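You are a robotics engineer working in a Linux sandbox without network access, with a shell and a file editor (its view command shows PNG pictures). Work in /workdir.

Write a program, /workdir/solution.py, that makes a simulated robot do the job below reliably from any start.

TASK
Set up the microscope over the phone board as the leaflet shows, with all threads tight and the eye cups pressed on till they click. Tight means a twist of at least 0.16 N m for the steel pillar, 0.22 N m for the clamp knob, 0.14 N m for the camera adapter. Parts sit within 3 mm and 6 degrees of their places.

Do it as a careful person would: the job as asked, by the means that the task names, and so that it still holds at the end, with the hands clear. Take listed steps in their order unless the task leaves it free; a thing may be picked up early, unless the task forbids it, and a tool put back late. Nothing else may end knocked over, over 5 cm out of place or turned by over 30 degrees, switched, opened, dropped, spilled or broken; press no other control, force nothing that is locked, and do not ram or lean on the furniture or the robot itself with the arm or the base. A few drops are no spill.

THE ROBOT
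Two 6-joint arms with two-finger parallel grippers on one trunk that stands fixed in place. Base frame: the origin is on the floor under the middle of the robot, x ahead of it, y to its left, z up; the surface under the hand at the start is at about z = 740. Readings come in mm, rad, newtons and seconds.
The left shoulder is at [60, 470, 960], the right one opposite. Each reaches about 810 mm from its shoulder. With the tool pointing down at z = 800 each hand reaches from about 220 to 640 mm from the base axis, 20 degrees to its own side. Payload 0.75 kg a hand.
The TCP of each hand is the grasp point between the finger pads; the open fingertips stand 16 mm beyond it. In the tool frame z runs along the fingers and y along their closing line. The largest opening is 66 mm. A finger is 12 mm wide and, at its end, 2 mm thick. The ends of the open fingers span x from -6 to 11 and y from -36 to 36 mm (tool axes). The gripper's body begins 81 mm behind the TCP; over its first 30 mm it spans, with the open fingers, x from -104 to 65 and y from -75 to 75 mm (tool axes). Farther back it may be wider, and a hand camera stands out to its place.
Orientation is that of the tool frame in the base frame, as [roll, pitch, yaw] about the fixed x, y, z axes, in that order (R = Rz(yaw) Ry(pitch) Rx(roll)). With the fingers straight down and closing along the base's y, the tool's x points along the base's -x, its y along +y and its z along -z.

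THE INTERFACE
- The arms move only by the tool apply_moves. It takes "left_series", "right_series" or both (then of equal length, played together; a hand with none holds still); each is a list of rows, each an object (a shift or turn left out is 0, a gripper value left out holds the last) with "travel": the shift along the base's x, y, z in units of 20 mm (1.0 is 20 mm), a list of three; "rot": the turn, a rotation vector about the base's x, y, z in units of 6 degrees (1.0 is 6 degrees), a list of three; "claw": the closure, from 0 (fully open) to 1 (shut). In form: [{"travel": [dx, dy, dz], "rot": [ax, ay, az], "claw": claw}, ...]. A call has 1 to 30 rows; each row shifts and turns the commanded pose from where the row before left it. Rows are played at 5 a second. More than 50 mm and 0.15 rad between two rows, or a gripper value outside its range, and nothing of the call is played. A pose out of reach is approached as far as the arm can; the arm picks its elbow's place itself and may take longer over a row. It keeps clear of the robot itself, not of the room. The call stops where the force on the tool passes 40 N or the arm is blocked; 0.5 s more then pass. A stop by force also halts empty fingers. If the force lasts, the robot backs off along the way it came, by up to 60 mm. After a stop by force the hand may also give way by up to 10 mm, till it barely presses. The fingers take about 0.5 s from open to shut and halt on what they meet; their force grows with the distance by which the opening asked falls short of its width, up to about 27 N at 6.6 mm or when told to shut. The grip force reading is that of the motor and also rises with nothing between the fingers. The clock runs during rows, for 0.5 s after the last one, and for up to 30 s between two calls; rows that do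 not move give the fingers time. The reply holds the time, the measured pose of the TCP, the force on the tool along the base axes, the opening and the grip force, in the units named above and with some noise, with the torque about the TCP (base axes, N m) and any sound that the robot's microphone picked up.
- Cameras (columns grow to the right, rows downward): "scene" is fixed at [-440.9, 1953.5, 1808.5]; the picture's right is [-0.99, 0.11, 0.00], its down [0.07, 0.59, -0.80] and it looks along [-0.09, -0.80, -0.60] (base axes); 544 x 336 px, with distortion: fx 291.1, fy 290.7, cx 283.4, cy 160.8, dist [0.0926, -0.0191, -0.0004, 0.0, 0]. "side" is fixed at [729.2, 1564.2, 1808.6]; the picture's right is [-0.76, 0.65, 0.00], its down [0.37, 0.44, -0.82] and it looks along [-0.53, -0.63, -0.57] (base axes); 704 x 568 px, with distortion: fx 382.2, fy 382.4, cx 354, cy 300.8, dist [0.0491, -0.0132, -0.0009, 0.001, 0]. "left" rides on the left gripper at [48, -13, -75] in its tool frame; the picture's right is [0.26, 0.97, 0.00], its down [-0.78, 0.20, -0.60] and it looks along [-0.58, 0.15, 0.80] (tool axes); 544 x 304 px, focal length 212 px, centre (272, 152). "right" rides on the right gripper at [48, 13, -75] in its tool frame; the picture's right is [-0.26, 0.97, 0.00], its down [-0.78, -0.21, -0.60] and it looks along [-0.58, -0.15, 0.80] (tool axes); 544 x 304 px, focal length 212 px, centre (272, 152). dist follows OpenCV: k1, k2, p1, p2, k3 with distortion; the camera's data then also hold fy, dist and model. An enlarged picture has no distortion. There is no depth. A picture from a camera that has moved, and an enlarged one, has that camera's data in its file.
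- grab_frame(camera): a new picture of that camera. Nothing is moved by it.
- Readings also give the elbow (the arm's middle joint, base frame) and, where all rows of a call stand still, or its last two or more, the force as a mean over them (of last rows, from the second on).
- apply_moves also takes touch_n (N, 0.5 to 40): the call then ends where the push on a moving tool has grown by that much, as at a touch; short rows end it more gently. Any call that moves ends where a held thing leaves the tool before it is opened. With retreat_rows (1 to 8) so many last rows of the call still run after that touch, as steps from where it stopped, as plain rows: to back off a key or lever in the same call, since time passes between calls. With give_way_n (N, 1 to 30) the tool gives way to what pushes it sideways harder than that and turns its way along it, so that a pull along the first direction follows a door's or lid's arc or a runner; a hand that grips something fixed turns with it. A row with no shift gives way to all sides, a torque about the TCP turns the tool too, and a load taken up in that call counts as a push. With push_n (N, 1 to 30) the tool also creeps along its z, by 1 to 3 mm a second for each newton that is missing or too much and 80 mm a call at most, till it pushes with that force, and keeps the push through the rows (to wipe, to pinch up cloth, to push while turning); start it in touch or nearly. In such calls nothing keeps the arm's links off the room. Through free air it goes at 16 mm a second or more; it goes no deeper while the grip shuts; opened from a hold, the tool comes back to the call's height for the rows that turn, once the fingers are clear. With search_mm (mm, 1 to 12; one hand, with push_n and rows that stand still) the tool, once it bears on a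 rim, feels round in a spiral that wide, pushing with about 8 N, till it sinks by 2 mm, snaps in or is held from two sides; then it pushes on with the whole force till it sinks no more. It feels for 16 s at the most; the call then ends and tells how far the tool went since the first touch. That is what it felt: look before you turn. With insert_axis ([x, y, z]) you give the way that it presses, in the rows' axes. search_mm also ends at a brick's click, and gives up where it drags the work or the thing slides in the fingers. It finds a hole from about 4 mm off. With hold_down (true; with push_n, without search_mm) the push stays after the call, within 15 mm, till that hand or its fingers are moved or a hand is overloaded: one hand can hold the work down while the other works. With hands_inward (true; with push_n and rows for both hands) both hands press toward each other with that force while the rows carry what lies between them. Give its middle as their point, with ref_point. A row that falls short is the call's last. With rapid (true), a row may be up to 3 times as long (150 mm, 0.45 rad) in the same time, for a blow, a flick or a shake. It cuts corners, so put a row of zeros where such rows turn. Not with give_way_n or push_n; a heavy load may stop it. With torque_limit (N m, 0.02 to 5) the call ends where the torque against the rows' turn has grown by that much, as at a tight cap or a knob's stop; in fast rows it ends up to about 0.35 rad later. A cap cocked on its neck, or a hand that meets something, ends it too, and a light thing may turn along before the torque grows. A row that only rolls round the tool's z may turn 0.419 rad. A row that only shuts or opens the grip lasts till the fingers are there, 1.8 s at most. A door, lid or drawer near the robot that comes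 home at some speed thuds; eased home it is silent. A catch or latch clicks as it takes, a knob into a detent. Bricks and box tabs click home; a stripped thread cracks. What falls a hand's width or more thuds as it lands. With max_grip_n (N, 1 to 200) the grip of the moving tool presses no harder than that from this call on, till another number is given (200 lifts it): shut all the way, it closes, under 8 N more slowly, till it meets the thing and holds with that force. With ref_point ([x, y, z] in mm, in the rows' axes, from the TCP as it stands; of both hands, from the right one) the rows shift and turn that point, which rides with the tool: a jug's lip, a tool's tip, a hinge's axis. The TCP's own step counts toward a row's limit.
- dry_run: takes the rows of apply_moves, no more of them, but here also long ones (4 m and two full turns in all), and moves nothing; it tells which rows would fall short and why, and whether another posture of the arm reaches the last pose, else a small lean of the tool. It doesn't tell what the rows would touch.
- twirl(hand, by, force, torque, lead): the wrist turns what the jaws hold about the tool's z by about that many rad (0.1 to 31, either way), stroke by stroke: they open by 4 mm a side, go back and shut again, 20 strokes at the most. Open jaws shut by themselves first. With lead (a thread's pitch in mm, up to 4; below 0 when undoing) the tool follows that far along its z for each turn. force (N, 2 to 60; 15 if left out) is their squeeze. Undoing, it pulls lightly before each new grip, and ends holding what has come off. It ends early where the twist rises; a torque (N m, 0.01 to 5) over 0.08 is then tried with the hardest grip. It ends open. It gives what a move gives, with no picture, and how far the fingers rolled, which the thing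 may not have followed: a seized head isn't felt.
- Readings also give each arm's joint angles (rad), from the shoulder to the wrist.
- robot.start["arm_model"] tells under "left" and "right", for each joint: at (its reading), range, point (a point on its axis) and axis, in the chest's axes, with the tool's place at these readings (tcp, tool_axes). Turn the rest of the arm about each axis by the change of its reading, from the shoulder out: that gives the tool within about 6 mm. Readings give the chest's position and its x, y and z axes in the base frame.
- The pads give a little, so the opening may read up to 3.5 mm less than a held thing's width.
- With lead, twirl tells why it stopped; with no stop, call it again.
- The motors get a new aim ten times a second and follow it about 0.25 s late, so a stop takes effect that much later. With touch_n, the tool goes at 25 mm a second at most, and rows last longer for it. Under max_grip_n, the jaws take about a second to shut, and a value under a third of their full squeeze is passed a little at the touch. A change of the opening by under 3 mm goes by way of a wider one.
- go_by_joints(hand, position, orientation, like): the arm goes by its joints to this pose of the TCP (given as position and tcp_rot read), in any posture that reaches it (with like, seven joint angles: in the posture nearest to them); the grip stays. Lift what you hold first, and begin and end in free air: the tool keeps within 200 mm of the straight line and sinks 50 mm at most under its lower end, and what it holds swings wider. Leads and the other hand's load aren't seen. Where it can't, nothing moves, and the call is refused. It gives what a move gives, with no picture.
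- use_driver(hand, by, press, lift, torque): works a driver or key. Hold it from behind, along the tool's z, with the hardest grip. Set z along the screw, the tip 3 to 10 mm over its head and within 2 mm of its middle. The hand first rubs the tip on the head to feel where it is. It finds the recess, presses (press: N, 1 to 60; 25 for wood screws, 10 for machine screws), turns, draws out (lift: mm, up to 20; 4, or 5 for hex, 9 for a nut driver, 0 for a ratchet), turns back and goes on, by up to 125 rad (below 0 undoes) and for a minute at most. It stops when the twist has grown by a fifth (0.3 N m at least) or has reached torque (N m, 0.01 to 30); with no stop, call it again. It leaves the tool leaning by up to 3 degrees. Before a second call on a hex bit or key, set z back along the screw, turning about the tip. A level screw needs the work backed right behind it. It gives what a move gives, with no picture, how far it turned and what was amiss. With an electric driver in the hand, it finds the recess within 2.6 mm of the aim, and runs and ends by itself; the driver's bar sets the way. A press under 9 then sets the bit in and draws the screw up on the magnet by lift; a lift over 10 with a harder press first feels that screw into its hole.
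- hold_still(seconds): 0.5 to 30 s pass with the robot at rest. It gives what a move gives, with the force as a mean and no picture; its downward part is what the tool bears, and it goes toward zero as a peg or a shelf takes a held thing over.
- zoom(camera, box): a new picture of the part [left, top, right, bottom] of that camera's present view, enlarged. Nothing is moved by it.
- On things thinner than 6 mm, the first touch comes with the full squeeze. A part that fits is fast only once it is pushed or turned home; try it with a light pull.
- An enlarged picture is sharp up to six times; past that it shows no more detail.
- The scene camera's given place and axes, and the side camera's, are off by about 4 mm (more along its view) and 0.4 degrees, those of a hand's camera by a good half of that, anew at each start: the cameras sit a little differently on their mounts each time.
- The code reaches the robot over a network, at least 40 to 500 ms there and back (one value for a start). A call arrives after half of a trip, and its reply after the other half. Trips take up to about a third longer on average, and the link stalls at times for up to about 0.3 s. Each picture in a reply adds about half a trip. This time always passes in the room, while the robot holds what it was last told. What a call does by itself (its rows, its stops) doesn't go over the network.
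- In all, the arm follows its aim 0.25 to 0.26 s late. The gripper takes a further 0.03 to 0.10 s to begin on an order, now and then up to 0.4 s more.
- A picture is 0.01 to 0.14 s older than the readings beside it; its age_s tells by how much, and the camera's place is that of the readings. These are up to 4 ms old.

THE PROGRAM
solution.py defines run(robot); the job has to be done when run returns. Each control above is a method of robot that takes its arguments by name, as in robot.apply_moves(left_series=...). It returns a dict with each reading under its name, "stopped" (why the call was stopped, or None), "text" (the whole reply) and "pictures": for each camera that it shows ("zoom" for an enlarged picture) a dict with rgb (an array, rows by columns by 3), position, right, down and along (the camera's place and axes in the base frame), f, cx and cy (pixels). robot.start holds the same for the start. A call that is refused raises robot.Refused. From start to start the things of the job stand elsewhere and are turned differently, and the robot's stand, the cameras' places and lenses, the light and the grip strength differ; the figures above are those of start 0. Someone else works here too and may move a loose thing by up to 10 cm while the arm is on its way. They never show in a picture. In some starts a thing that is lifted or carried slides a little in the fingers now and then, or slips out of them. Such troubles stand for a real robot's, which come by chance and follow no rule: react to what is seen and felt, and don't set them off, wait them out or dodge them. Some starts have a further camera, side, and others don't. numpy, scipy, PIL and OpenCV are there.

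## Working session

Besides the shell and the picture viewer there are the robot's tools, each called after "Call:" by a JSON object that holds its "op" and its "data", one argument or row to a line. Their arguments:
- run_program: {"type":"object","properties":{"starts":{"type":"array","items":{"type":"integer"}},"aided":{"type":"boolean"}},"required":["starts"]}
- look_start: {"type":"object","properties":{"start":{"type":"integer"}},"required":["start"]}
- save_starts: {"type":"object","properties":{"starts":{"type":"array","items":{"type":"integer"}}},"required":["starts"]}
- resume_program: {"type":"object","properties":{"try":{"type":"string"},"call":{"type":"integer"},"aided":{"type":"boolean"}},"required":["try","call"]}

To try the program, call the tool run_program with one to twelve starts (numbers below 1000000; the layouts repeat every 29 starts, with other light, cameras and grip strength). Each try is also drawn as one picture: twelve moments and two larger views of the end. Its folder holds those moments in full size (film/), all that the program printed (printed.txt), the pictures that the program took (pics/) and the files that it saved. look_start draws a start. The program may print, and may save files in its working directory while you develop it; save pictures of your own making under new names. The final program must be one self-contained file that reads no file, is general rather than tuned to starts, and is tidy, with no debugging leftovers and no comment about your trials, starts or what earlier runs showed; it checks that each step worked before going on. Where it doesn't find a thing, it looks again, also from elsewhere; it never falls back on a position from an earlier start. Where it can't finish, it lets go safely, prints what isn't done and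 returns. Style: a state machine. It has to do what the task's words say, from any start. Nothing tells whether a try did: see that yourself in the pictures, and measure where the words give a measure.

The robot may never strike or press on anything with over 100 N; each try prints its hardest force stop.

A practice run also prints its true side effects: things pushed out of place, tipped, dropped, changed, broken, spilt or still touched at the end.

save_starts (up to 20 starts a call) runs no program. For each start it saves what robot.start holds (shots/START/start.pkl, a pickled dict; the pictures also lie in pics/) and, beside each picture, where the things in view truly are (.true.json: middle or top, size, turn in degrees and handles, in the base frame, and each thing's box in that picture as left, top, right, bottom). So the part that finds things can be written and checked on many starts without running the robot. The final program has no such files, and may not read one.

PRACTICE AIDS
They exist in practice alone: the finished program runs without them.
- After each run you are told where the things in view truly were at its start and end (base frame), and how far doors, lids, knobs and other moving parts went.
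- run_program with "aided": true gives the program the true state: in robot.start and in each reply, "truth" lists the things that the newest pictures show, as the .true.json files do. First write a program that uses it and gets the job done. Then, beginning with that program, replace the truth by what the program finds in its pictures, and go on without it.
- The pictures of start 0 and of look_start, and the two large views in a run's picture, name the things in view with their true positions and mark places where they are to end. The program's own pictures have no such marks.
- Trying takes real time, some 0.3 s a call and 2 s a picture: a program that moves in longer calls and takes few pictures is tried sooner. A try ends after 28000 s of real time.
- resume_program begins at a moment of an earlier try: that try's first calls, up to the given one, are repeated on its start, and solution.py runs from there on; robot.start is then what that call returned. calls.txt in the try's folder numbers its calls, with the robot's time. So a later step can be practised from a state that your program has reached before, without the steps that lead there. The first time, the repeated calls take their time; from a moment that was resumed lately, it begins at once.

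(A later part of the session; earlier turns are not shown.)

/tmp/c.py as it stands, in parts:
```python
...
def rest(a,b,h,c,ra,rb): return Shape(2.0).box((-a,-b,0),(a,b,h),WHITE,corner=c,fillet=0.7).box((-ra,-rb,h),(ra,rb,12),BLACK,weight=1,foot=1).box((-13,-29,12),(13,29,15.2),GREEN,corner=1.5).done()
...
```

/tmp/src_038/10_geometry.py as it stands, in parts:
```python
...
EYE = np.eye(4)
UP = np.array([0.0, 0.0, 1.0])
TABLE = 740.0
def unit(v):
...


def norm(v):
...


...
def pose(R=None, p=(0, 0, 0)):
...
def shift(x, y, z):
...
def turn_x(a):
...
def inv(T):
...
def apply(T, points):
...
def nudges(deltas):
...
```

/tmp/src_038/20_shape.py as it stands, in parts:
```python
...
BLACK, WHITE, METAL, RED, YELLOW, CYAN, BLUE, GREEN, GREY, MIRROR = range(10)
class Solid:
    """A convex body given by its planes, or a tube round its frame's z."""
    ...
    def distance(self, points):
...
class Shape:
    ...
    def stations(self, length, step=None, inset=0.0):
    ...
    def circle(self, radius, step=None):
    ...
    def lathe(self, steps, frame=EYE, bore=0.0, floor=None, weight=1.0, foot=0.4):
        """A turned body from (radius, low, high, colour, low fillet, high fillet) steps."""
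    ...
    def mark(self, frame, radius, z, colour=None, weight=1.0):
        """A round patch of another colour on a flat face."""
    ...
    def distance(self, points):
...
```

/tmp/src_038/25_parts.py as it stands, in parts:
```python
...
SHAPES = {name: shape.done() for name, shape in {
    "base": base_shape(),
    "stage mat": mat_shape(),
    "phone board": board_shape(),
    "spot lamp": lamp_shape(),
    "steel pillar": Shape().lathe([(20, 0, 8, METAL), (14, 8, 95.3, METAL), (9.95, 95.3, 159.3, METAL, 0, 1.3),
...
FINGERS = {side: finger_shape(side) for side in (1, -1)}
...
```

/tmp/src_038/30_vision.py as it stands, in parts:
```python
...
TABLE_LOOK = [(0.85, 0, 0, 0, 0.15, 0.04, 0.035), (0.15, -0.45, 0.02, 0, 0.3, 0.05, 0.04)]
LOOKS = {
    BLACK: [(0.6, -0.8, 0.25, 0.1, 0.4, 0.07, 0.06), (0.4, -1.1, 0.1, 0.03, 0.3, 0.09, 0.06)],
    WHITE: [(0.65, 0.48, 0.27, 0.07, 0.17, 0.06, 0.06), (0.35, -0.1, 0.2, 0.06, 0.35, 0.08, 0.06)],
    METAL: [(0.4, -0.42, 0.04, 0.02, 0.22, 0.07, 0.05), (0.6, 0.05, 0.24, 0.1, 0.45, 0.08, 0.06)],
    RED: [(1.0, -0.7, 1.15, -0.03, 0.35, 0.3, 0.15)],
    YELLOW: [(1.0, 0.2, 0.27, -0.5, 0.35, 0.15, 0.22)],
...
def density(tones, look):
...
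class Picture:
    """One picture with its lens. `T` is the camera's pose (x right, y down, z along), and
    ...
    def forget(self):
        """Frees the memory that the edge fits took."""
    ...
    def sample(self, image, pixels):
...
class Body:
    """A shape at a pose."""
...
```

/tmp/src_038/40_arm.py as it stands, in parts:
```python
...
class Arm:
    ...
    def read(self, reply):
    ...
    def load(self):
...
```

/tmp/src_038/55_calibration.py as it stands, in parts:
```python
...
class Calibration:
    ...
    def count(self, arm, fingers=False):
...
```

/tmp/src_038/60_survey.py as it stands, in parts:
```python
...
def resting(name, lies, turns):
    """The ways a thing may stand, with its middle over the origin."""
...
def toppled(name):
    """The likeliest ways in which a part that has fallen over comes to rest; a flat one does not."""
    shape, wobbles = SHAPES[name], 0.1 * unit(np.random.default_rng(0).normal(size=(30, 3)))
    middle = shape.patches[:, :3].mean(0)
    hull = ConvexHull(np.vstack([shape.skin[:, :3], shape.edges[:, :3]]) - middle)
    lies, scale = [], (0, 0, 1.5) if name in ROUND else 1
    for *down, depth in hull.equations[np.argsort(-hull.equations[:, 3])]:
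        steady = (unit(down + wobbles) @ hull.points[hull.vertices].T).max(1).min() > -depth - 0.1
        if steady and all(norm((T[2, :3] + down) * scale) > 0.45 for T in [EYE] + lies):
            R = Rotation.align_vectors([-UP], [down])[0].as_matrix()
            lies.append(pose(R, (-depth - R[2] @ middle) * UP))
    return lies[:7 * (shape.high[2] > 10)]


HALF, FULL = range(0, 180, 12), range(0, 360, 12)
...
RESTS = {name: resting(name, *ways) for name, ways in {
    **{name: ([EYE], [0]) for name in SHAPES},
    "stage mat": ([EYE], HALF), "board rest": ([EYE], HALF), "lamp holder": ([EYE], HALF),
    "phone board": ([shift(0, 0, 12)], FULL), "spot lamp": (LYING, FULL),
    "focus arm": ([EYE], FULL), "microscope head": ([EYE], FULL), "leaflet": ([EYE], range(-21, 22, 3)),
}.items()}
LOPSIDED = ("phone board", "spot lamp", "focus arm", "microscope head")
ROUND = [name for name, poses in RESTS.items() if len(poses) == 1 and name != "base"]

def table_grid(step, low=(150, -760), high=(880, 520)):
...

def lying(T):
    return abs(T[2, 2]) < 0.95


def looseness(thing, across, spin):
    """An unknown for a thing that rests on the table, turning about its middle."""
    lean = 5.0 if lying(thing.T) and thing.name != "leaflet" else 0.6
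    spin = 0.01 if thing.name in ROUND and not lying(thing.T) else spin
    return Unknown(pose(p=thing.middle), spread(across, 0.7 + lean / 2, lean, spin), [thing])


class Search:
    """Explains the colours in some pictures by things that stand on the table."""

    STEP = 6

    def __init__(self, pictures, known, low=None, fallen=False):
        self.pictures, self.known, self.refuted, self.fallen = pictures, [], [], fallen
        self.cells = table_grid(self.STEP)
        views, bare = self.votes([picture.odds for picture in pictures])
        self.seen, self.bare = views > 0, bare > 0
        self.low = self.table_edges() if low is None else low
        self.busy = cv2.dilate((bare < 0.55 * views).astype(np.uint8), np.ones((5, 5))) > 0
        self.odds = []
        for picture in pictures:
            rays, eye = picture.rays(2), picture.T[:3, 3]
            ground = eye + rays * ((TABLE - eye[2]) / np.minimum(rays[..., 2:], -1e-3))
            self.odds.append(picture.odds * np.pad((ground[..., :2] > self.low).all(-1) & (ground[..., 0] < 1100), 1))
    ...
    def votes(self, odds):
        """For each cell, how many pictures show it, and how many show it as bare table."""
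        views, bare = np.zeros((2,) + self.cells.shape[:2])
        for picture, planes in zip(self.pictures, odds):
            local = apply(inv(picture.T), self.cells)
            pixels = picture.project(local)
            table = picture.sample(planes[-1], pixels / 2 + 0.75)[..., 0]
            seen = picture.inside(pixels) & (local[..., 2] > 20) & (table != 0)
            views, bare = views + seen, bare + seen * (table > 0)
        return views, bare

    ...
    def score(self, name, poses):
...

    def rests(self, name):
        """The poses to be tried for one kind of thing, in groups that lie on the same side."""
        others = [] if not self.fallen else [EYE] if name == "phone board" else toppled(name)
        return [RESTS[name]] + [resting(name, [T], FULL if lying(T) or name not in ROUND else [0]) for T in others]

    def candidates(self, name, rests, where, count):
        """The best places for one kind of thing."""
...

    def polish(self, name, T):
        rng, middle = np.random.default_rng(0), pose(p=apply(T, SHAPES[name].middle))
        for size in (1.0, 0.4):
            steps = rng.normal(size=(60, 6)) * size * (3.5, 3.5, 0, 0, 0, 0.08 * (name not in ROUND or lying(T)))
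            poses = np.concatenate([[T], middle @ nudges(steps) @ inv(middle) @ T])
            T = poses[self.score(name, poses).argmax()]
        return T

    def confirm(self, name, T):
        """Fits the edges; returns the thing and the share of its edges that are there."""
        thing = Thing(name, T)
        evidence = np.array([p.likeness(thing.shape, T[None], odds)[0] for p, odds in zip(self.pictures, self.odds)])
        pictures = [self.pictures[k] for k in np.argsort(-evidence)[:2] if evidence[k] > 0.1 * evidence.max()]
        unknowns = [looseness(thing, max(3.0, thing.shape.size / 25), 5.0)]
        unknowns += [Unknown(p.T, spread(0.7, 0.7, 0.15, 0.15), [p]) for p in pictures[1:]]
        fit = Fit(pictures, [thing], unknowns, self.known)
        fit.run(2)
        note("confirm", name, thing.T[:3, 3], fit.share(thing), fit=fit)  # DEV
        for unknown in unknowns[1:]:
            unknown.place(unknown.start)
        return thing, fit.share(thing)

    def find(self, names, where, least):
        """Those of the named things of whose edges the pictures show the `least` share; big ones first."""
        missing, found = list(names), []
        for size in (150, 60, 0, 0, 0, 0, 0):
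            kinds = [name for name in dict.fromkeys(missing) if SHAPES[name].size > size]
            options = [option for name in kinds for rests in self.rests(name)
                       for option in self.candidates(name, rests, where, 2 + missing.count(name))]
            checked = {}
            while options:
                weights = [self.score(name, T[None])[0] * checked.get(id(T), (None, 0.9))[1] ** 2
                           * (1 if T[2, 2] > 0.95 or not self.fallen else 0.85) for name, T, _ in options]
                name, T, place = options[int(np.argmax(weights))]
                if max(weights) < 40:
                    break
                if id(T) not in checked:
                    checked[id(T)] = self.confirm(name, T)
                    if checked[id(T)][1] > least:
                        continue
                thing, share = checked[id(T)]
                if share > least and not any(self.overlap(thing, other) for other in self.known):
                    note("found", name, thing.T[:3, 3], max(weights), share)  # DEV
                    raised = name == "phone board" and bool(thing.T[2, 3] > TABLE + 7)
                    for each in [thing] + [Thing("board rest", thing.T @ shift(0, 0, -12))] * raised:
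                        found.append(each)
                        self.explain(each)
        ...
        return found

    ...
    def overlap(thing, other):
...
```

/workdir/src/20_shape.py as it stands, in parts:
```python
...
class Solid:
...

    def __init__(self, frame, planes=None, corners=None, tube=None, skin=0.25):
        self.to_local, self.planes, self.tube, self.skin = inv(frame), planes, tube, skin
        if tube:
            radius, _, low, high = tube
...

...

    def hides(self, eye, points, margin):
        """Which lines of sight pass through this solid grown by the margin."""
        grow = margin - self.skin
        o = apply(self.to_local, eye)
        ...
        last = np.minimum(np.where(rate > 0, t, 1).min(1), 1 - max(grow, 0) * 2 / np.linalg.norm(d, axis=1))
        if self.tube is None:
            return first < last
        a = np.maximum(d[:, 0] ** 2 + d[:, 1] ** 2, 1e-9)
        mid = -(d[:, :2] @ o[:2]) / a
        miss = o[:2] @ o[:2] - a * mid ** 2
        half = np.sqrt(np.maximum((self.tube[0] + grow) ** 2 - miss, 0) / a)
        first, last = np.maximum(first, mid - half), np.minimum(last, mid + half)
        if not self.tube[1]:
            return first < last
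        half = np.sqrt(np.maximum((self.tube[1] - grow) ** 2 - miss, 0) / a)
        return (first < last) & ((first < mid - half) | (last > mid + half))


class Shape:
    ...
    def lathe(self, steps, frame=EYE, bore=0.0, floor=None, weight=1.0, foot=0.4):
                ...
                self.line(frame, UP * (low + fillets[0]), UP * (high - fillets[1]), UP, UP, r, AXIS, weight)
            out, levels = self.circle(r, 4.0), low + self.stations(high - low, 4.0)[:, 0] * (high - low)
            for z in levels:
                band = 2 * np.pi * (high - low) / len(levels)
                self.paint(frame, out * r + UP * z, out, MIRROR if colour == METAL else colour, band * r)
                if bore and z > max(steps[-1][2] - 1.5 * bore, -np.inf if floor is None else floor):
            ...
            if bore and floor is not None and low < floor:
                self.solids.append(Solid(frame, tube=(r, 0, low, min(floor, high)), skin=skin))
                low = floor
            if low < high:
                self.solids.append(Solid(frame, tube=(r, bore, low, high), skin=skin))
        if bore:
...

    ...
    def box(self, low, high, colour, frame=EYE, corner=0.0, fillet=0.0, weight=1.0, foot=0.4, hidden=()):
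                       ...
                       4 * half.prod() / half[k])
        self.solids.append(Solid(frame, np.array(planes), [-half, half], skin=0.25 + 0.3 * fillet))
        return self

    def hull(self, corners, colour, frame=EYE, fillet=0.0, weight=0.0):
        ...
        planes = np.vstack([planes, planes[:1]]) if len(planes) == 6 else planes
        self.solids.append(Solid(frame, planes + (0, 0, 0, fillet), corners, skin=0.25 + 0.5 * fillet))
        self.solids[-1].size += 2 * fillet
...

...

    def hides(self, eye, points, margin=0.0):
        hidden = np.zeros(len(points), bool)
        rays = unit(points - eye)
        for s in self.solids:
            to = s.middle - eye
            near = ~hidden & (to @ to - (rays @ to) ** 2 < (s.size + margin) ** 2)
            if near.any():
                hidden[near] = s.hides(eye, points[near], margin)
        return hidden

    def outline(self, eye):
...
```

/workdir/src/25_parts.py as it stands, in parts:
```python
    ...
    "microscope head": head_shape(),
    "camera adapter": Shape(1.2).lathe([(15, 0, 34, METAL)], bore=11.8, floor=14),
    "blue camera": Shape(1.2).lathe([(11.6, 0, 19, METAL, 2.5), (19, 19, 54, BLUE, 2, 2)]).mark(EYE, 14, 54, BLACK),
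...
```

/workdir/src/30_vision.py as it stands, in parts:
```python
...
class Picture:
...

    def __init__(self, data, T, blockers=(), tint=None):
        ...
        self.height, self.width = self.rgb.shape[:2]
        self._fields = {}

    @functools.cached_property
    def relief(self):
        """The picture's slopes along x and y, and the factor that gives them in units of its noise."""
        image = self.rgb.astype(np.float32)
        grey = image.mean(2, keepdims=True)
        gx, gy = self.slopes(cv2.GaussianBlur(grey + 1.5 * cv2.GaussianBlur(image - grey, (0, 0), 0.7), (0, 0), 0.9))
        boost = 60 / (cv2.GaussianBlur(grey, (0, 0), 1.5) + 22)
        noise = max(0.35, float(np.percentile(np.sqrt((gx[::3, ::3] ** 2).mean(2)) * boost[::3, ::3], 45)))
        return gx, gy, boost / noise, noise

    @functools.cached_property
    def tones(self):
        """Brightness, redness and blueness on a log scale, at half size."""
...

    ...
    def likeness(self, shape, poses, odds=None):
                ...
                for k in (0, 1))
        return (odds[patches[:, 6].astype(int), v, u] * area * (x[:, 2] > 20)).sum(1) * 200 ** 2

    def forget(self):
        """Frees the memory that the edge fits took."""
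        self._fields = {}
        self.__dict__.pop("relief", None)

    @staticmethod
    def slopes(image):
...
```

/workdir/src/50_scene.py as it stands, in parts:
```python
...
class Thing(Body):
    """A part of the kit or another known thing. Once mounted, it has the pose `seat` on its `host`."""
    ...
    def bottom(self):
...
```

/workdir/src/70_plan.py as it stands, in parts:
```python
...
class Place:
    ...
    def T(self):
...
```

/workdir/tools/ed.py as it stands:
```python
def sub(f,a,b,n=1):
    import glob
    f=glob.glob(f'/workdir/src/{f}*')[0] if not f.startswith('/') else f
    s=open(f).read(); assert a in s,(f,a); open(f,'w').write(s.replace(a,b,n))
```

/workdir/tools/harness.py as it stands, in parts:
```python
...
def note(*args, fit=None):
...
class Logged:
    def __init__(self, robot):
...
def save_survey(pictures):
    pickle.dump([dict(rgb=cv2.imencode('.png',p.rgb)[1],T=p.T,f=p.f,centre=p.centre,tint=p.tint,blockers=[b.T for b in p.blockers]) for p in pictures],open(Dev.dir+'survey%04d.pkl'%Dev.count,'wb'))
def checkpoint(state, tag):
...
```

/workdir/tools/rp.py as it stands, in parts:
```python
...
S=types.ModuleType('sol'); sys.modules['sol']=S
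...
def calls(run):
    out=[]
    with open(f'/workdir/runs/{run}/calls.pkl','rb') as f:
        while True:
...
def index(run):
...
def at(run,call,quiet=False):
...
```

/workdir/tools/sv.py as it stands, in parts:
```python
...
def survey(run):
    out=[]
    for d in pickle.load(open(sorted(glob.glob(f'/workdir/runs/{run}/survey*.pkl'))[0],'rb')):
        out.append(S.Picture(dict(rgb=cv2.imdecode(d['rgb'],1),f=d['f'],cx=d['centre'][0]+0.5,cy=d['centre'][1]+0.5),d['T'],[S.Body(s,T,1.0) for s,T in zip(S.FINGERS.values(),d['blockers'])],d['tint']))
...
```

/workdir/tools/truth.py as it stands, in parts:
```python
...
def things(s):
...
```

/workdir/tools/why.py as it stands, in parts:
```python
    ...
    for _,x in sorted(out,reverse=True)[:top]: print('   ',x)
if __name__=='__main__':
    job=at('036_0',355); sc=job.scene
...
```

```bash
cd /workdir; cp -r src /tmp/src_039; cat > /tmp/e.py <<'E'
from ed import sub
# ---- shapes: ray casting
sub('20','''    def __init__(self, frame, planes=None, corners=None, tube=None, skin=0.25):
        self.to_local, self.planes, self.tube, self.skin = inv(frame), planes, tube, skin
''','''    def __init__(self, frame, colour, planes=None, corners=None, tube=None, skin=0.25):
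        self.to_local, self.colour, self.planes, self.tube, self.skin = inv(frame), colour, planes, tube, skin
''')
sub('20','''    def hides(self, eye, points, margin):
        """Which lines of sight pass through this solid grown by the margin."""
''','''    def entries(self, eye, points, margin):
        """The share of its way after which each line of sight meets this solid, grown by the margin;
        1 where it does not."""
''')
sub('20','''        if self.tube is None:
            return first < last
        a = np.maximum(d[:, 0] ** 2 + d[:, 1] ** 2, 1e-9)
        mid = -(d[:, :2] @ o[:2]) / a
        miss = o[:2] @ o[:2] - a * mid ** 2
        half = np.sqrt(np.maximum((self.tube[0] + grow) ** 2 - miss, 0) / a)
        first, last = np.maximum(first, mid - half), np.minimum(last, mid + half)
        if not self.tube[1]:
            return first < last
        half = np.sqrt(np.maximum((self.tube[1] - grow) ** 2 - miss, 0) / a)
        return (first < last) & ((first < mid - half) | (last > mid + half))
''','''        if self.tube:
            a = np.maximum(d[:, 0] ** 2 + d[:, 1] ** 2, 1e-9)
            mid = -(d[:, :2] @ o[:2]) / a
            miss = o[:2] @ o[:2] - a * mid ** 2
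            half = np.sqrt(np.maximum((self.tube[0] + grow) ** 2 - miss, 0) / a)
            first, last = np.maximum(first, mid - half), np.minimum(last, mid + half)
            if self.tube[1]:
                half = np.sqrt(np.maximum((self.tube[1] - grow) ** 2 - miss, 0) / a)
                first = np.where(abs(first - mid) <= half, mid + half, first)
        return np.where(first < last, first, 1.0)
''')
sub('20','''            out, levels = self.circle(r, 4.0), low + self.stations(high - low, 4.0)[:, 0] * (high - low)
''','''            out, levels = self.circle(r, 4.0), low + self.stations(high - low, 4.0)[:, 0] * (high - low)
            wall = MIRROR if colour == METAL else colour
''')
sub('20','out, MIRROR if colour == METAL else colour, band * r)','out, wall, band * r)')
sub('20','Solid(frame, tube=(r, 0,','Solid(frame, wall, tube=(r, 0,')
sub('20','Solid(frame, tube=(r, bore,','Solid(frame, wall, tube=(r, bore,')
sub('20','Solid(frame, np.array(planes),','Solid(frame, colour, np.array(planes),')
sub('20','Solid(frame, planes + (0','Solid(frame, colour, planes + (0')
sub('20','''    def hides(self, eye, points, margin=0.0):
        hidden = np.zeros(len(points), bool)
        rays = unit(points - eye)
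        for s in self.solids:
            to = s.middle - eye
            near = ~hidden & (to @ to - (rays @ to) ** 2 < (s.size + margin) ** 2)
            if near.any():
                hidden[near] = s.hides(eye, points[near], margin)
        return hidden
''','''    def entries(self, eye, points, margin=0.0):
        """For each solid, where the lines of sight meet it."""
        shares, rays = np.ones((len(self.solids), len(points))), unit(points - eye)
        for s, row in zip(self.solids, shares):
            to = s.middle - eye
            near = to @ to - (rays @ to) ** 2 < (s.size + margin) ** 2
            if near.any():
                row[near] = s.entries(eye, points[near], margin)
        return shares

    def hides(self, eye, points, margin=0.0):
        return self.entries(eye, points, margin).min(0) < 1
''')
sub('25','''.lathe([(15, 0, 34, METAL)], bore=11.8, floor=14),''','''.lathe([(15, 0, 34, METAL)], bore=11.8, floor=14).mark(turn_x(np.pi), 5, 0),''')
# ---- pictures: what is expected
sub('30','''        self._fields = {}

    @functools.cached_property
    def relief''','''        self._fields, self.depth, self.expected = {}, None, None

    @functools.cached_property
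    def relief''')
sub('30','''    @functools.cached_property
    def odds(self):
        """For each material and, last, for the table: the log odds at each half-size pixel
        against the background."""
        tones, tint = self.tones[self.clear], self.tint
        for reach in (0.12, 0.08, 0.06):
            table = tones[np.linalg.norm(tones[:, 1:] - tint, axis=1) < reach]
            table = table if len(table) > 300 else tones * (1, 0, 0) + np.r_[0, self.tint]
            tint = np.median(table[:, 1:], axis=0)
        tones = self.tones - np.r_[np.percentile(table[:, 0], 60), tint].astype(np.float32)
        materials = np.array([density(tones, look) for look in [LOOKS[k] for k in range(len(LOOKS))] + [TABLE_LOOK]])
''','''    def expect(self, bodies):
        """Notes for each half-size pixel the depth and the material of the known bodies there."""
        rays, eye = self.rays(2), self.T[:3, 3]
        nearest, expected = np.ones(rays.shape[:2]), np.full(rays.shape[:2], len(LOOKS))
        for body in bodies:
            back = inv(body.T)
            entries = body.shape.entries(apply(back, eye), apply(back, eye + 1500 * rays.reshape(-1, 3)))
            for solid, shares in zip(body.shape.solids, entries.reshape((-1,) + nearest.shape)):
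                expected[shares < nearest], nearest = solid.colour, np.minimum(shares, nearest)
        self.depth, self.expected = np.pad(1500 * nearest * (rays @ self.T[:3, 2]), 1), expected

    @functools.cached_property
    def odds(self):
        """For each material and, last, for the table or whatever else is expected there: the log odds
        at each half-size pixel against the background."""
        tones, tint = self.tones[self.clear], self.tint
        for reach in (0.12, 0.08, 0.06):
            table = tones[np.linalg.norm(tones[:, 1:] - tint, axis=1) < reach]
            table = table if len(table) > 300 else tones * (1, 0, 0) + np.r_[-LOOKS[WHITE][0][1], self.tint]
            tint = np.median(table[:, 1:], axis=0)
        tones = self.tones - np.r_[np.percentile(table[:, 0], 60), tint].astype(np.float32)
        materials = np.array([density(tones, look) for look in [LOOKS[k] for k in range(len(LOOKS))] + [TABLE_LOOK]])
        if self.expected is not None:
            materials[-1] = np.max([plane * cv2.dilate(np.uint8(self.expected == k), np.ones((5, 5)))
                                    for k, plane in enumerate(materials)], axis=0)
''')
sub('30','''        return (odds[patches[:, 6].astype(int), v, u] * area * (x[:, 2] > 20)).sum(1) * 200 ** 2
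''','''        shown = (x[:, 2] > 20) & (self.depth is None or depth < self.depth[v, u] + 4)
        return (odds[patches[:, 6].astype(int), v, u] * area * shown).sum(1) * 200 ** 2
''')
sub('30','''    def forget(self):
        """Frees the memory that the edge fits took."""
        self._fields = {}
        self.__dict__.pop("relief", None)

''','')
E
grep -n 'forget' src/*.py tools/*.py | head; tools/py /tmp/e.py; grep -n "Solid(" src/*.py tools/*.py | cut -c1-140; python3 tools/n.py 038_12 -k 'phone board|board rest' | grep -v -E 'hand|confirm' | head -30 | cut -c1-170
```

```text
src/30_vision.py:102:    def forget(self):
src/20_shape.py:129:                self.solids.append(Solid(frame, wall, tube=(r, 0, low, min(floor, high)), skin=skin))
src/20_shape.py:132:                self.solids.append(Solid(frame, wall, tube=(r, bore, low, high), skin=skin))
src/20_shape.py:184:        self.solids.append(Solid(frame, colour, np.array(planes), [-half, half], skin=0.25 + 0.3 * fillet))
src/20_shape.py:203:        self.solids.append(Solid(frame, colour, planes + (0, 0, 0, fillet), corners, skin=0.25 + 0.5 * fillet))
101 found phone board [318.84 289.16 751.97] 2136.33 0.87
126 plan phone board left tilt 0 hold 3 total 17.25 pick 1.47 put 2.86 stop 10 [294. 8. 740.]
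126 STATE take phone board
131 f049 table phone board 0.95 [0.08 0.36 1.05 0.01 -0.07 0.57]
140 STATE hover phone board
143 STATE put phone board
145 STATE release phone board
148 f052 table phone board 0.89 [-0.71 0.22 -1.03 -0.41 0.05 -0.45]
148 STATE plan phone board
148 plan phone board right tilt 12 hold 4 total 7.23 pick 2.64 put 4.35 stop 0 [510.12 -63.73 766.]
148 STATE take phone board
153 f053 table phone board 0.95 [0.49 -0.03 -0.46 -0.31 -0.02 0.01]
165 STATE recover phone board
167 STATE seek phone board
179 found phone board [332.92 -47.96 739.91] 1883.09 0.83
179 STATE plan phone board
179 STATE clear phone board
179 STATE plan phone board
179 plan phone board right tilt 12 hold 4 total 8.84 pick 4.25 put 4.35 stop 0 [510.12 -63.73 766.]
179 STATE take phone board
182 f056 table phone board 0.95 [1.01 0.32 0.17 -0.34 -0.05 0.34]
191 STATE hover phone board
194 STATE put phone board
199 STATE release phone board
201 STATE check phone board
202 f062 stand phone board 0.84 0.87 of 140 arm [-0.25 -0.01 0.15 0.04 0.05 0.02] play [0.21 0.57 -0.17 -0.55 -0.22 -0.24] swivel []
202 CHECK phone board [0.21 0.57 -0.17 -0.55 -0.22 -0.24] [([503.0, -65.0, 768.0], -90.0, 0, [766.0, 771.0])]
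202 STATE plan phone board
```

```bash
cd /workdir; cat > /tmp/e.py <<'E'
from ed import sub
sub('60','''    """The likeliest ways in which a part that has fallen over comes to rest; a flat one does not."""
''','''    """The likeliest ways in which a part that has fallen over comes to rest."""
''')
sub('60','''    return lies[:7 * (shape.high[2] > 10)]
''','''    inverted = [T for T in lies if T[2, 2] < -0.95 and name not in ("red collar", "brass washer")]
    return [T for T in lies if T[2, 2] > -0.95][:7 * (shape.high[2] > 10)] + inverted[:1]
''')
sub('60','''def lying(T):''','''def ground(cells, things):
    """The cells of the table, raised onto the low, flat things that stand on them."""
    levels, heights = cells[..., None, :] + np.arange(1, 30, 2)[:, None] * UP, 0
    for thing in things:
        if thing.name in ("base", "stage mat", "board rest", "lamp holder"):
            near = np.linalg.norm(cells - thing.middle, axis=-1) < thing.shape.size + 30
            rises = np.zeros(near.shape)
            rises[near] = 2 * (thing.shape.distance(apply(inv(thing.T), levels[near])) < 0).sum(-1)
            heights = heights + rises
    return cells + np.multiply.outer(heights, UP)


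def lying(T):''')
sub('60','''    STEP = 6

    def __init__(self, pictures, known, low=None, fallen=False):
        self.pictures, self.known, self.refuted, self.fallen = pictures, [], [], fallen
        self.cells = table_grid(self.STEP)
''','''    STEP, VIEWS = 6, 2

    def __init__(self, pictures, known, low=None, cells=None):
        self.pictures, self.known, self.refuted = pictures, [], []
        self.cells = table_grid(self.STEP) if cells is None else cells
''')
sub('60','''            views, bare = views + seen''','''            if picture.depth is not None:
                seen &= local[..., 2] < picture.sample(picture.depth, pixels / 2 + 0.75)[..., 0] + 12
            views, bare = views + seen''')
sub('60','''    def rests(self, name):
        """The poses to be tried for one kind of thing, in groups that lie on the same side."""
        others = [] if not self.fallen else [EYE] if name == "phone board" else toppled(name)
        return [RESTS[name]] + [resting(name, [T], FULL if lying(T) or name not in ROUND else [0]) for T in others]

''','')
sub('60','''    def polish(self, name, T):
        rng, middle = np.random.default_rng(0), pose(p=apply(T, SHAPES[name].middle))
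        for size in (1.0, 0.4):
            steps = rng.normal(size=(60, 6)) * size * (3.5, 3.5, 0, 0, 0, 0.08 * (name not in ROUND or lying(T)))
            poses = np.concatenate([[T], middle @ nudges(steps) @ inv(middle) @ T])
            T = poses[self.score(name, poses).argmax()]
        return T

    def confirm(self, name, T):
''','''    def polish(self, name, T, free=False):
        """A pose nearby that suits the colours better; a `free` one may rise and lean too."""
        rng, middle = np.random.default_rng(0), pose(p=apply(T, SHAPES[name].middle))
        jolt = np.array([3.5, 3.5, 3.5 * free, 0.17 * free, 0.17 * free, 0.08 * (name not in ROUND or lying(T))])
        for size in (1.0, 0.8, 0.5, 0.3) if free else (1.0, 0.4):
            steps = rng.normal(size=(150 if free else 60, 6)) * size * jolt
            poses = np.concatenate([[T], middle @ nudges(steps) @ inv(middle) @ T])
            T = poses[self.score(name, poses).argmax()]
        return T

    def confirm(self, name, T, free=False):
''')
sub('60','''for k in np.argsort(-evidence)[:2] if evidence[k] > 0.1 * evidence.max()]
        unknowns = [looseness(thing, max(3.0, thing.shape.size / 25), 5.0)]
''','''for k in np.argsort(-evidence)[:self.VIEWS] if evidence[k] > 0.1 * evidence.max()]
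        unknowns = [looseness(thing, max(3.0, thing.shape.size / 25), 5.0, free)]
''')
sub('60','''def looseness(thing, across, spin):
    """An unknown for a thing that rests on the table, turning about its middle."""
    lean = 5.0 if lying(thing.T) and thing.name != "leaflet" else 0.6
''','''def looseness(thing, across, spin, free=False):
    """An unknown for a thing that rests on the table, turning about its middle; a `free` one may lean."""
    lean = 5.0 if free or (lying(thing.T) and thing.name != "leaflet") else 0.6
''')
sub('60','''            options = [option for name in kinds for rests in self.rests(name)
                       for option in self.candidates(name, rests, where, 2 + missing.count(name))]
''','''            options = [option for name in kinds
                       for option in self.candidates(name, RESTS[name], where, 2 + missing.count(name))]
''')
sub('60','''                weights = [self.score(name, T[None])[0] * checked.get(id(T), (None, 0.9))[1] ** 2
                           * (1 if T[2, 2] > 0.95 or not self.fallen else 0.85) for name, T, _ in options]
''','''                weights = [self.score(name, T[None])[0] * checked.get(id(T), (None, 0.9))[1] ** 2
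                           for name, T, _ in options]
''')
sub('60','''                    raised = name == "phone board" and bool(thing.T[2, 3] > TABLE + 7)
                    for each in [thing] + [Thing("board rest", thing.T @ shift(0, 0, -12))] * raised:
''','''                    for each in [thing] + [Thing("board rest", thing.T @ shift(0, 0, -12))] * (name == "phone board"):
''')
s=open('/workdir/src/60_survey.py').read()
s+='''

class Hunt(Search):
    """Looks for one part, which may have fallen on any side, and onto or against the known things."""

    VIEWS = 3

    def __init__(self, pictures, known, low):
        for picture in pictures:
            if picture.depth is None:
                picture.expect(known)
        super().__init__(pictures, known, low, cv2.blur(ground(table_grid(self.STEP), known), (3, 3)))

    def explain(self, thing):
        self.known.append(thing)

    def suspects(self, name, where, count):
        """The likeliest poses of the part at about so many places, as things with the share of their
        edges that is there; the best first."""
        lies = [EYE] * (name == "phone board") + toppled(name)
        groups = [RESTS[name]] + [resting(name, [T], FULL if lying(T) or name not in ROUND else [0]) for T in lies]
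        poses = [T for rests in groups for _, T, _ in self.candidates(name, rests, where, count)]
        options = [(T, False) for T in poses] + [(self.polish(name, T, True), True) for T in poses]
        options.sort(key=lambda option: -self.score(name, option[0][None])[0] * (1 - 0.1 * option[1]))
        ranked = []
        for T, free in options[:10 + 3 * count]:
            thing, share = self.confirm(name, T, free)
            colour = max(self.score(name, thing.T[None])[0], 0)
            if thing.bottom() > TABLE - 6 and not any(self.overlap(thing, other) for other in self.known):
                ranked.append((colour ** 0.5 * (share - 0.04 * free) ** 2, thing, share))
            note("suspect", free, thing.middle, thing.T[2, :3], colour, share, thing.bottom(), ranked and ranked[-1][0])  # DEV
        return [each[1:] for each in sorted(ranked, key=lambda each: -each[0])]
'''
open('/workdir/src/60_survey.py','w').write(s)
sub('30','np.pad(1500 * nearest * (rays @ self.T[:3, 2]), 1), expected','np.pad(1500 * nearest * (rays @ self.T[:3, 2]), 1).astype(np.float32), expected')
E
tools/py /tmp/e.py; cat > tools/hunt.py <<'E'
"""hunt.py RUN CALL: stage 1 on a saved seek survey"""
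from rp import *
import time
def pictures(f):
    out=[]
    for d in pickle.load(open(f,'rb')):
        rgb=cv2.imdecode(d['rgb'],1)
        out.append(S.Picture(dict(rgb=rgb,f=d['f'],cx=d['centre'][0]+.5,cy=d['centre'][1]+.5),d['T'],[S.Body(sh,T,1.0) for sh,T in zip(S.FINGERS.values(),d['blockers'])],d['tint']))
    return out
if __name__=='__main__':
  for run,call in eval(sys.argv[1]):
    d='/workdir/runs/'+run.replace('_','_start')
    c=min(int(f.split('_')[-2]) for f in glob.glob(d+'/state_*_seek.pkl') if int(f.split('_')[-2])>=call)
    job=at(run,c); f=sorted(f for f in glob.glob(d+'/survey*.pkl') if int(f[-8:-4])>c)[int(sys.argv[2]) if len(sys.argv)>2 else 0]
    thing=job.leg.thing; last=thing.middle; P=pictures(f); t=time.time()
    C=calls(run.replace('_','_start')); tr=[(x['centre'],x['yaw'],x['tilt']) for k in range(c,int(f[-8:-4])+1) if isinstance(C[k][2],dict) for x in C[k][2].get('truth',[]) if x['name']==thing.name]
    print(run,c,thing.name,last,len(P),'truth',sorted(set(map(str,tr))))
    h=S.Hunt(P,[x for x in job.scene.things if x is not thing],job.edges); t1=time.time()
    R=h.suspects(thing.name,lambda cells: np.linalg.norm(cells[...,:2]-last[:2],axis=-1)<220,3)
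    print('time %.1f %.1f'%(t1-t,time.time()-t1))
    for x,s in R[:6]: print('   ',x.middle,x.T[2,:3],'%.2f'%s,'%.0f'%h.score(thing.name,x.T[None])[0])
E
tools/py tools/hunt.py "[('038_3',206),('038_9',175),('038_19',294),('038_16',452)]"
```

```text
038_3 267 phone board [ 381.6  -208.54  752.61] 6 truth ['([386.0, -231.0, 742.0], 84.0, 177)']
time 0.5 3.4
    [ 385.2  -230.53  742.16] [ 0.    0.02 -1.  ] 0.69 1794
    [ 385.3 -230.2  742.5] [ 0.04  0.07 -1.  ] 0.70 1743
    [ 385.23 -231.15  742.31] [ 0.    0.02 -1.  ] 0.64 1836
    [ 385.27 -232.06  741.92] [ 0.08 -0.18 -0.98] 0.64 1706
    [ 385.22 -232.09  742.55] [-0.03  0.14 -0.99] 0.63 1790
    [ 388.15 -233.36  751.47] [ 0.06 -0.11 -0.99] 0.51 1875
038_9 177 phone board [355.65 -18.24 852.4 ] 8 truth ['([388.0, -58.0, 760.0], 20.0, 177)']
time 0.6 3.6
    [386.45 -57.69 760.07] [ 0.02  0.05 -1.  ] 0.88 842
    [386.62 -57.47 760.35] [ 0.    0.03 -1.  ] 0.85 826
    [386.54 -57.57 760.27] [-0.    0.02 -1.  ] 0.78 898
    [386.24 -58.51 760.53] [-0.    0.01  1.  ] 0.51 594
    [386.48 -58.12 760.43] [-0.07  0.07  1.  ] 0.55 610
    [386.37 -58.57 760.38] [ 0. -0.  1.] 0.50 610
038_19 305 spot lamp [ 467.76 -130.16  833.62] 6 truth ['([503.0, -4.0, 798.0], -90.0, 0)', '([563.0, -109.0, 767.0], 20.0, 77)']
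time 0.5 5.5
    [ 558.54 -106.5   767.43] [0.13 0.96 0.24] 0.71 1010
    [ 557.09 -108.95  771.07] [0.15 0.96 0.22] 0.61 1066
    [ 556.62 -107.41  766.93] [-0.    1.    0.09] 0.58 905
    [ 556.32 -107.59  766.09] [-0.22  0.97  0.07] 0.58 898
    [ 557.72 -115.01  767.9 ] [ 0.01 -1.    0.02] 0.55 732
    [ 555.12 -108.8   768.62] [0.03 1.   0.04] 0.52 848
038_16 464 focus arm [418.8  -35.45 902.08] 6 truth ['([256.0, 279.0, 767.0], 131.0, 16)']
time 0.5 3.6
    [548.56 -85.56 828.1 ] [-0.95  0.02 -0.31] 0.20 311
    [550.97 -51.04 778.64] [-0.  0.  1.] 0.13 345
    [522.38 -65.35 793.69] [ 0.02 -0.84  0.54] 0.14 767
    [531.55 -97.23 796.19] [-0.04 -0.92 -0.38] 0.13 773
    [ 535.94 -100.22  833.56] [-0.84 -0.49  0.23] 0.15 204
    [543.57 -63.8  795.54] [-0.08 -0.97 -0.25] 0.12 523
```

```bash
cd /workdir; sed -i 's/axis=-1)<220,3)/axis=-1)<int(sys.argv[3]) if len(sys.argv)>3 else np.linalg.norm(cells[...,:2]-last[:2],axis=-1)<220,3)/' tools/hunt.py; tools/py tools/hunt.py "[('038_16',452)]" 2 1000; python3 tools/calls.py 038_start16 449 454 right | cut -c1-220
```

```text
038_16 464 focus arm [418.8  -35.45 902.08] 22 truth ['([256.0, 279.0, 767.0], 131.0, 16)']
time 1.6 8.4
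    [263.63 280.42 765.9 ] [-0.03 -0.31 -0.95] 0.65 6780
    [264.8  285.86 762.78] [ 0.06 -0.   -1.  ] 0.32 6714
    [594.27 507.48 808.39] [-0.99  0.14  0.02] 0.18 1255
    [591.26 510.19 758.34] [ 0.05 -0.   -1.  ] 0.13 5589
    [608.41 518.96 774.58] [-0.07 -0.44  0.89] 0.18 1330
    [587.86 505.17 808.87] [-0.94  0.21  0.25] 0.20 1582
449 apply 1 795.8 [257.8 121.4 778.1] [ 1059  1018  1030   834   915 -1581] [1.5 2.  0.2] [-0.14  0.11  0.  ] 32.0 33.4 
450 apply 5 797.5 [257.5 120.5 799.6] [ 1059   976  1038   810   941 -1543] [ 2.1  4.2 -6. ] [ 0.1   0.03 -0.06] 32.2 33.1 
451 zoom [(0.037, array([294.8,  42.6, 824.7]))]
452 apply 17 801.8 [387.  -24.3 880.6] [ 1087   824   941  -431  1436 -1429] [1.3 2.4 0.4] [-0.03 -0.04 -0.03] 0.0 23.9 stopped in row 15 (right hand): the held thing left the tool; the commanded pose is now the measured
453 apply 1 803.1 [386.4 -24.2 879.6] [ 1089   824   942  -428  1433 -1429] [-0.4 -0.2  0.7] [ 0.04 -0.01  0.06] 49.8 0.1 
454 apply 7 805.2 [367.4 -15.6 915.7] [ 1124   805   857  -417  1555 -1447] [ 0.5 -0.3 -2.3] [ 0.04 -0.06 -0.02] 49.8 0.0 
```

```bash
cd /workdir; grep -E 'confirm|suspect' /tmp/rp/notes.txt | sed 's/  */ /g' | cut -c1-170 | head -24; n=$(grep -E 'confirm' /tmp/rp/notes.txt | awk '$NF>0.6' | head -1 | grep -o 'f[0-9][0-9][0-9]'); cp /tmp/rp/$n.jpg /tmp/a.jpg; python3 -c "
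import cv2; im=cv2.imread('/tmp/a.jpg'); cv2.imwrite('/tmp/m.png',cv2.resize(im,None,fx=1.5,fy=1.5))"
```

```text
[464 0s cpu6] f001 confirm focus arm [636.99 462.13 742.24] 0.13
[464 0s cpu6] suspect True [612.95 505.95 768.05] [-0.22 -0.67 0.71] 9783.20 0.13 730.98 []
[464 0s cpu6] f002 confirm focus arm [618.63 551.32 773.14] 0.13
[464 0s cpu6] suspect True [607.37 496.53 779.16] [0. 0.95 0.31] 4275.97 0.13 742.06 0.53
[464 0s cpu7] f003 confirm focus arm [578.53 494.32 771.83] 0.14
[464 0s cpu7] suspect True [605.02 514.89 816.99] [-0.86 -0.51 -0.01] 5721.97 0.14 753.56 0.79
[464 0s cpu7] f004 confirm focus arm [659.36 523.68 793.83] 0.13
[464 0s cpu7] suspect True [607.58 514.46 773.89] [ 0.28 -0.93 -0.25] 8966.27 0.13 732.25 0.79
[464 0s cpu8] f005 confirm focus arm [642.74 468.46 737.25] 0.17
[464 0s cpu8] suspect False [617.78 508.6 767.75] [-0.27 -0.51 0.82] 7684.56 0.17 727.99 0.79
[464 0s cpu8] f006 confirm focus arm [585. 565.42 753.18] 0.18
[464 0s cpu8] suspect False [608.41 518.96 774.58] [-0.07 -0.44 0.89] 1330.16 0.18 745.26 1.19
[464 0s cpu8] f007 confirm focus arm [669.09 523.25 775.62] 0.11
[464 0s cpu8] suspect False [613.53 514.4 775.81] [-0.05 -0.99 -0.11] 5353.24 0.11 739.07 0.95
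[464 0s cpu9] f008 confirm focus arm [586.75 567.45 756.35] 0.20
[464 0s cpu9] suspect True [615.89 520.44 766.6 ] [ 0.16 -0.35 0.92] 2399.36 0.20 730.32 0.95
[464 0s cpu9] f009 confirm focus arm [575.86 560.18 762.05] 0.20
[464 0s cpu9] suspect True [608.86 515.4 770.37] [ 0.18 -0.44 0.88] 6863.42 0.20 731.38 0.95
[464 0s cpu9] f010 confirm focus arm [551.31 536.43 781.45] 0.18
[464 0s cpu9] suspect True [603.42 519.94 768.15] [ 0.1 0.91 -0.39] 5310.98 0.18 732.76 0.95
[464 0s cpu10] f011 confirm focus arm [599.22 511.95 754.2 ] 0.20
[464 0s cpu10] suspect True [587.86 505.17 808.87] [-0.94 0.21 0.25] 1581.81 0.20 737.41 1.00
[464 0s cpu10] f012 confirm focus arm [643.9 552.49 773.22] 0.15
[464 0s cpu10] suspect True [609.53 511.44 755.97] [-0.05 0.11 -0.99] 3300.20 0.15 731.55 1.00
```

View /tmp/m.png

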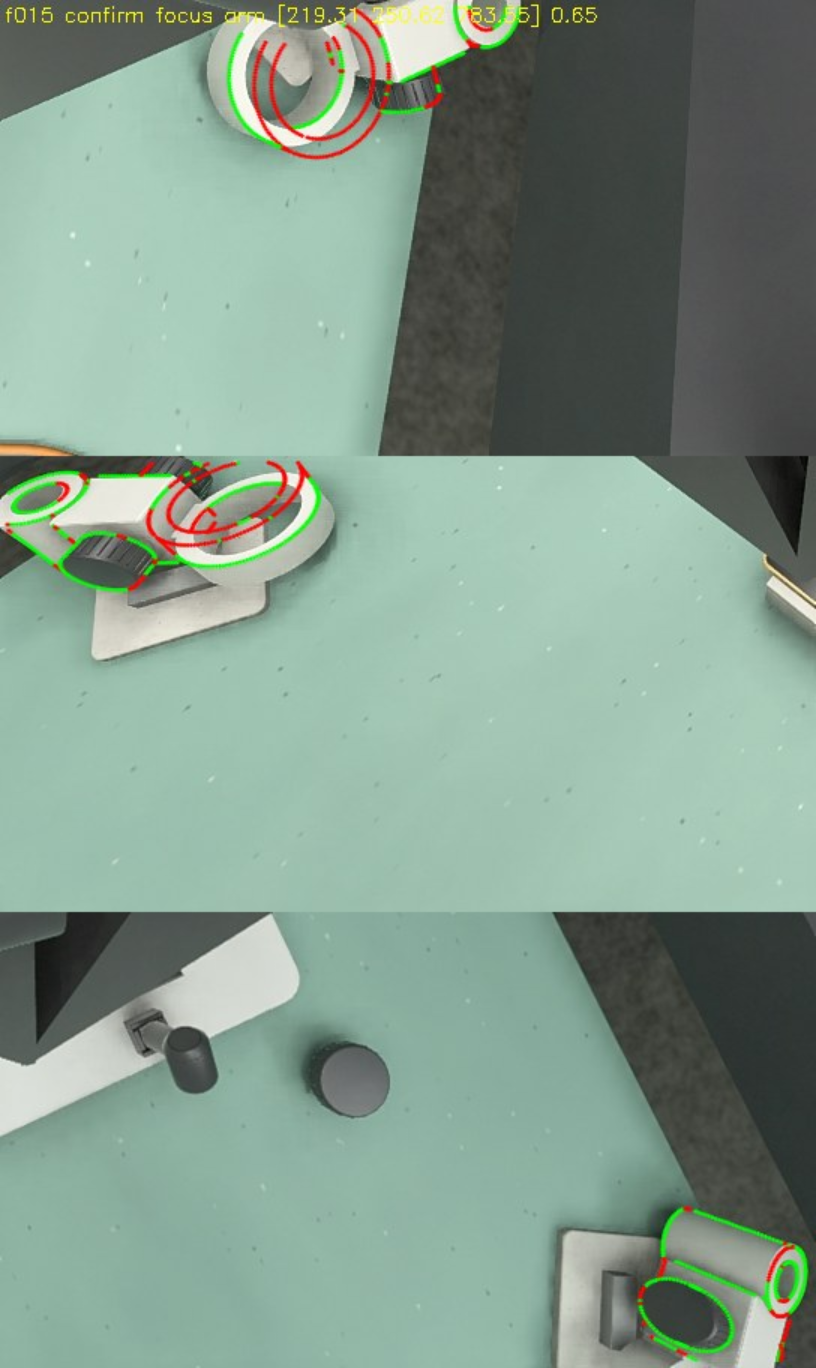

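```bash
cd /workdir; cat > /tmp/e.py <<'E'
from ed import sub
s=open('/workdir/src/60_survey.py').read()
s=s[:s.index('    def suspects(')]+'''    def suspects(self, name, where, count, tries):
        """The likeliest pose of the part at each of about so many places, after so many tries there,
        as a thing with the share of its edges that show; the best first."""
        shape, lies = SHAPES[name], [EYE] * (name == "phone board") + toppled(name)
        groups = [RESTS[name]] + [resting(name, [T], FULL if lying(T) or name not in ROUND else [0]) for T in lies]
        poses = [T for rests in groups for _, T, _ in self.candidates(name, rests, where, count)]
        options = [(T, False) for T in poses] + [(self.polish(name, T, True), True) for T in poses]
        options.sort(key=lambda option: -self.score(name, option[0][None])[0] * (1 - 0.1 * option[1]))
        flips = [pose(p=shape.middle) @ turn(np.pi) @ pose(p=-shape.middle) for turn in (turn_x, turn_y, turn_z)]
        found = []
        while options and len(found) <= count:
            middles = np.array([apply(T, shape.middle) for T, _ in options])
            here = np.linalg.norm(middles - middles[0], axis=1) < 15 + 0.6 * shape.size
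            fits = [self.weigh(name, *option) for option in list(itertools.compress(options, here))[:tries]]
            _, best, _, free = max(fits, key=lambda fit: fit[0])
            fits += [self.weigh(name, best.T @ flip, free) for flip in flips[:(name not in REVERSIBLE) + 2 * (name in LOPSIDED)]]
            found.append(max(fits, key=lambda fit: fit[0]))
            options = list(itertools.compress(options, ~here))
        return [fit[1:3] for fit in sorted(found, key=lambda fit: -fit[0]) if fit[0] > 0]

    def weigh(self, name, T, free):
        """Fits the edges; the result starts with its merit, which is nil for a pose that cannot be."""
        thing, share = self.confirm(name, T, free)
        possible = thing.bottom() > TABLE - 6 and not any(self.overlap(thing, other) for other in self.known)
        colour = max(self.score(name, thing.T[None])[0], 0)
        note("suspect", free, thing.middle, thing.T[2, :3], colour, share, thing.bottom(), possible)  # DEV
        return possible * colour ** 0.5 * (share - 0.04 * free) ** 2, thing, share, free
'''
open('/workdir/src/60_survey.py','w').write(s)
sub('60','name not in ("red collar", "brass washer")]','name not in REVERSIBLE]')
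sub('60','''LOPSIDED = ("phone board", "spot lamp", "focus arm", "microscope head")
''','''LOPSIDED, REVERSIBLE = ("phone board", "spot lamp", "focus arm", "microscope head"), ("red collar", "brass washer")
''')
E
tools/py /tmp/e.py; sed -i 's/<220,3)/<220,3,4)/' tools/hunt.py; tools/py tools/hunt.py "[('038_16',452)]" 2 1000;  tools/py tools/hunt.py "[('038_3',206),('038_9',175),('038_19',294)]"
```

```text
038_16 464 focus arm [418.8  -35.45 902.08] 22 truth ['([256.0, 279.0, 767.0], 131.0, 16)']
time 1.7 8.8
    [262.18 280.43 766.6 ] [-0.05  0.28  0.96] 0.89 7994
    [299.41 298.52 811.67] [-0.98 -0.05  0.18] 0.29 1887
    [550.73 515.66 778.24] [-0.32  0.92 -0.22] 0.17 4379
    [604.6  513.2  819.54] [-0.87  0.5  -0.07] 0.15 5471
038_3 267 phone board [ 381.6  -208.54  752.61] 6 truth ['([386.0, -231.0, 742.0], 84.0, 177)']Traceback (most recent call last):
  File "/workdir/tools/hunt.py", line 19, in <module>
    R=h.suspects(thing.name,lambda cells: np.linalg.norm(cells[...,:2]-last[:2],axis=-1)<int(sys.argv[3]) if len(sys.argv)>3 else np.linalg.norm(cells[...,:2]-last[:2],axis=-1)<220,3,4)
  File "/workdir/src/60_survey.py", line 264, in suspects
    fits += [self.weigh(name, best.T @ flip, free) for flip in flips[:(name not in REVERSIBLE) + 2 * (name in LOPSIDED)]]
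             ~~~~~~~~~~^^^^^^^^^^^^^^^^^^^^^^^^^^^
  File "/workdir/src/60_survey.py", line 271, in weigh
    thing, share = self.confirm(name, T, free)
                   ~~~~~~~~~~~~^^^^^^^^^^^^^^^
  File "/workdir/src/60_survey.py", line 195, in confirm
    note("confirm", name, thing.T[:3, 3], fit.share(thing), fit=fit)  # DEV
    ~~~~^^^^^^^^^^^^^^^^^^^^^^^^^^^^^^^^^^^^^^^^^^^^^^^^^^^^^^^^^^^^
  File "/workdir/tools/harness.py", line 27, in note
    cv2.imwrite(Dev.dir + 'f%03d.jpg' % Dev.shots, overlay(fit, tag + text), [cv2.IMWRITE_JPEG_QUALITY, 88])
                                                   ~~~~~~~^^^^^^^^^^^^^^^^^
  File "/workdir/tools/harness.py", line 17, in overlay
    im = np.vstack(ims); cv2.putText(im, text[:70], (3, 14), 0, 0.45, (0, 255, 255), 1)
    return _nx.concatenate(arrs, 0, dtype=dtype, casting=casting)
           ~~~~~~~~~~~~~~~^^^^^^^^^^^^^^^^^^^^^^^^^^^^^^^^^^^^^^^
ValueError: need at least one array to concatenate
```

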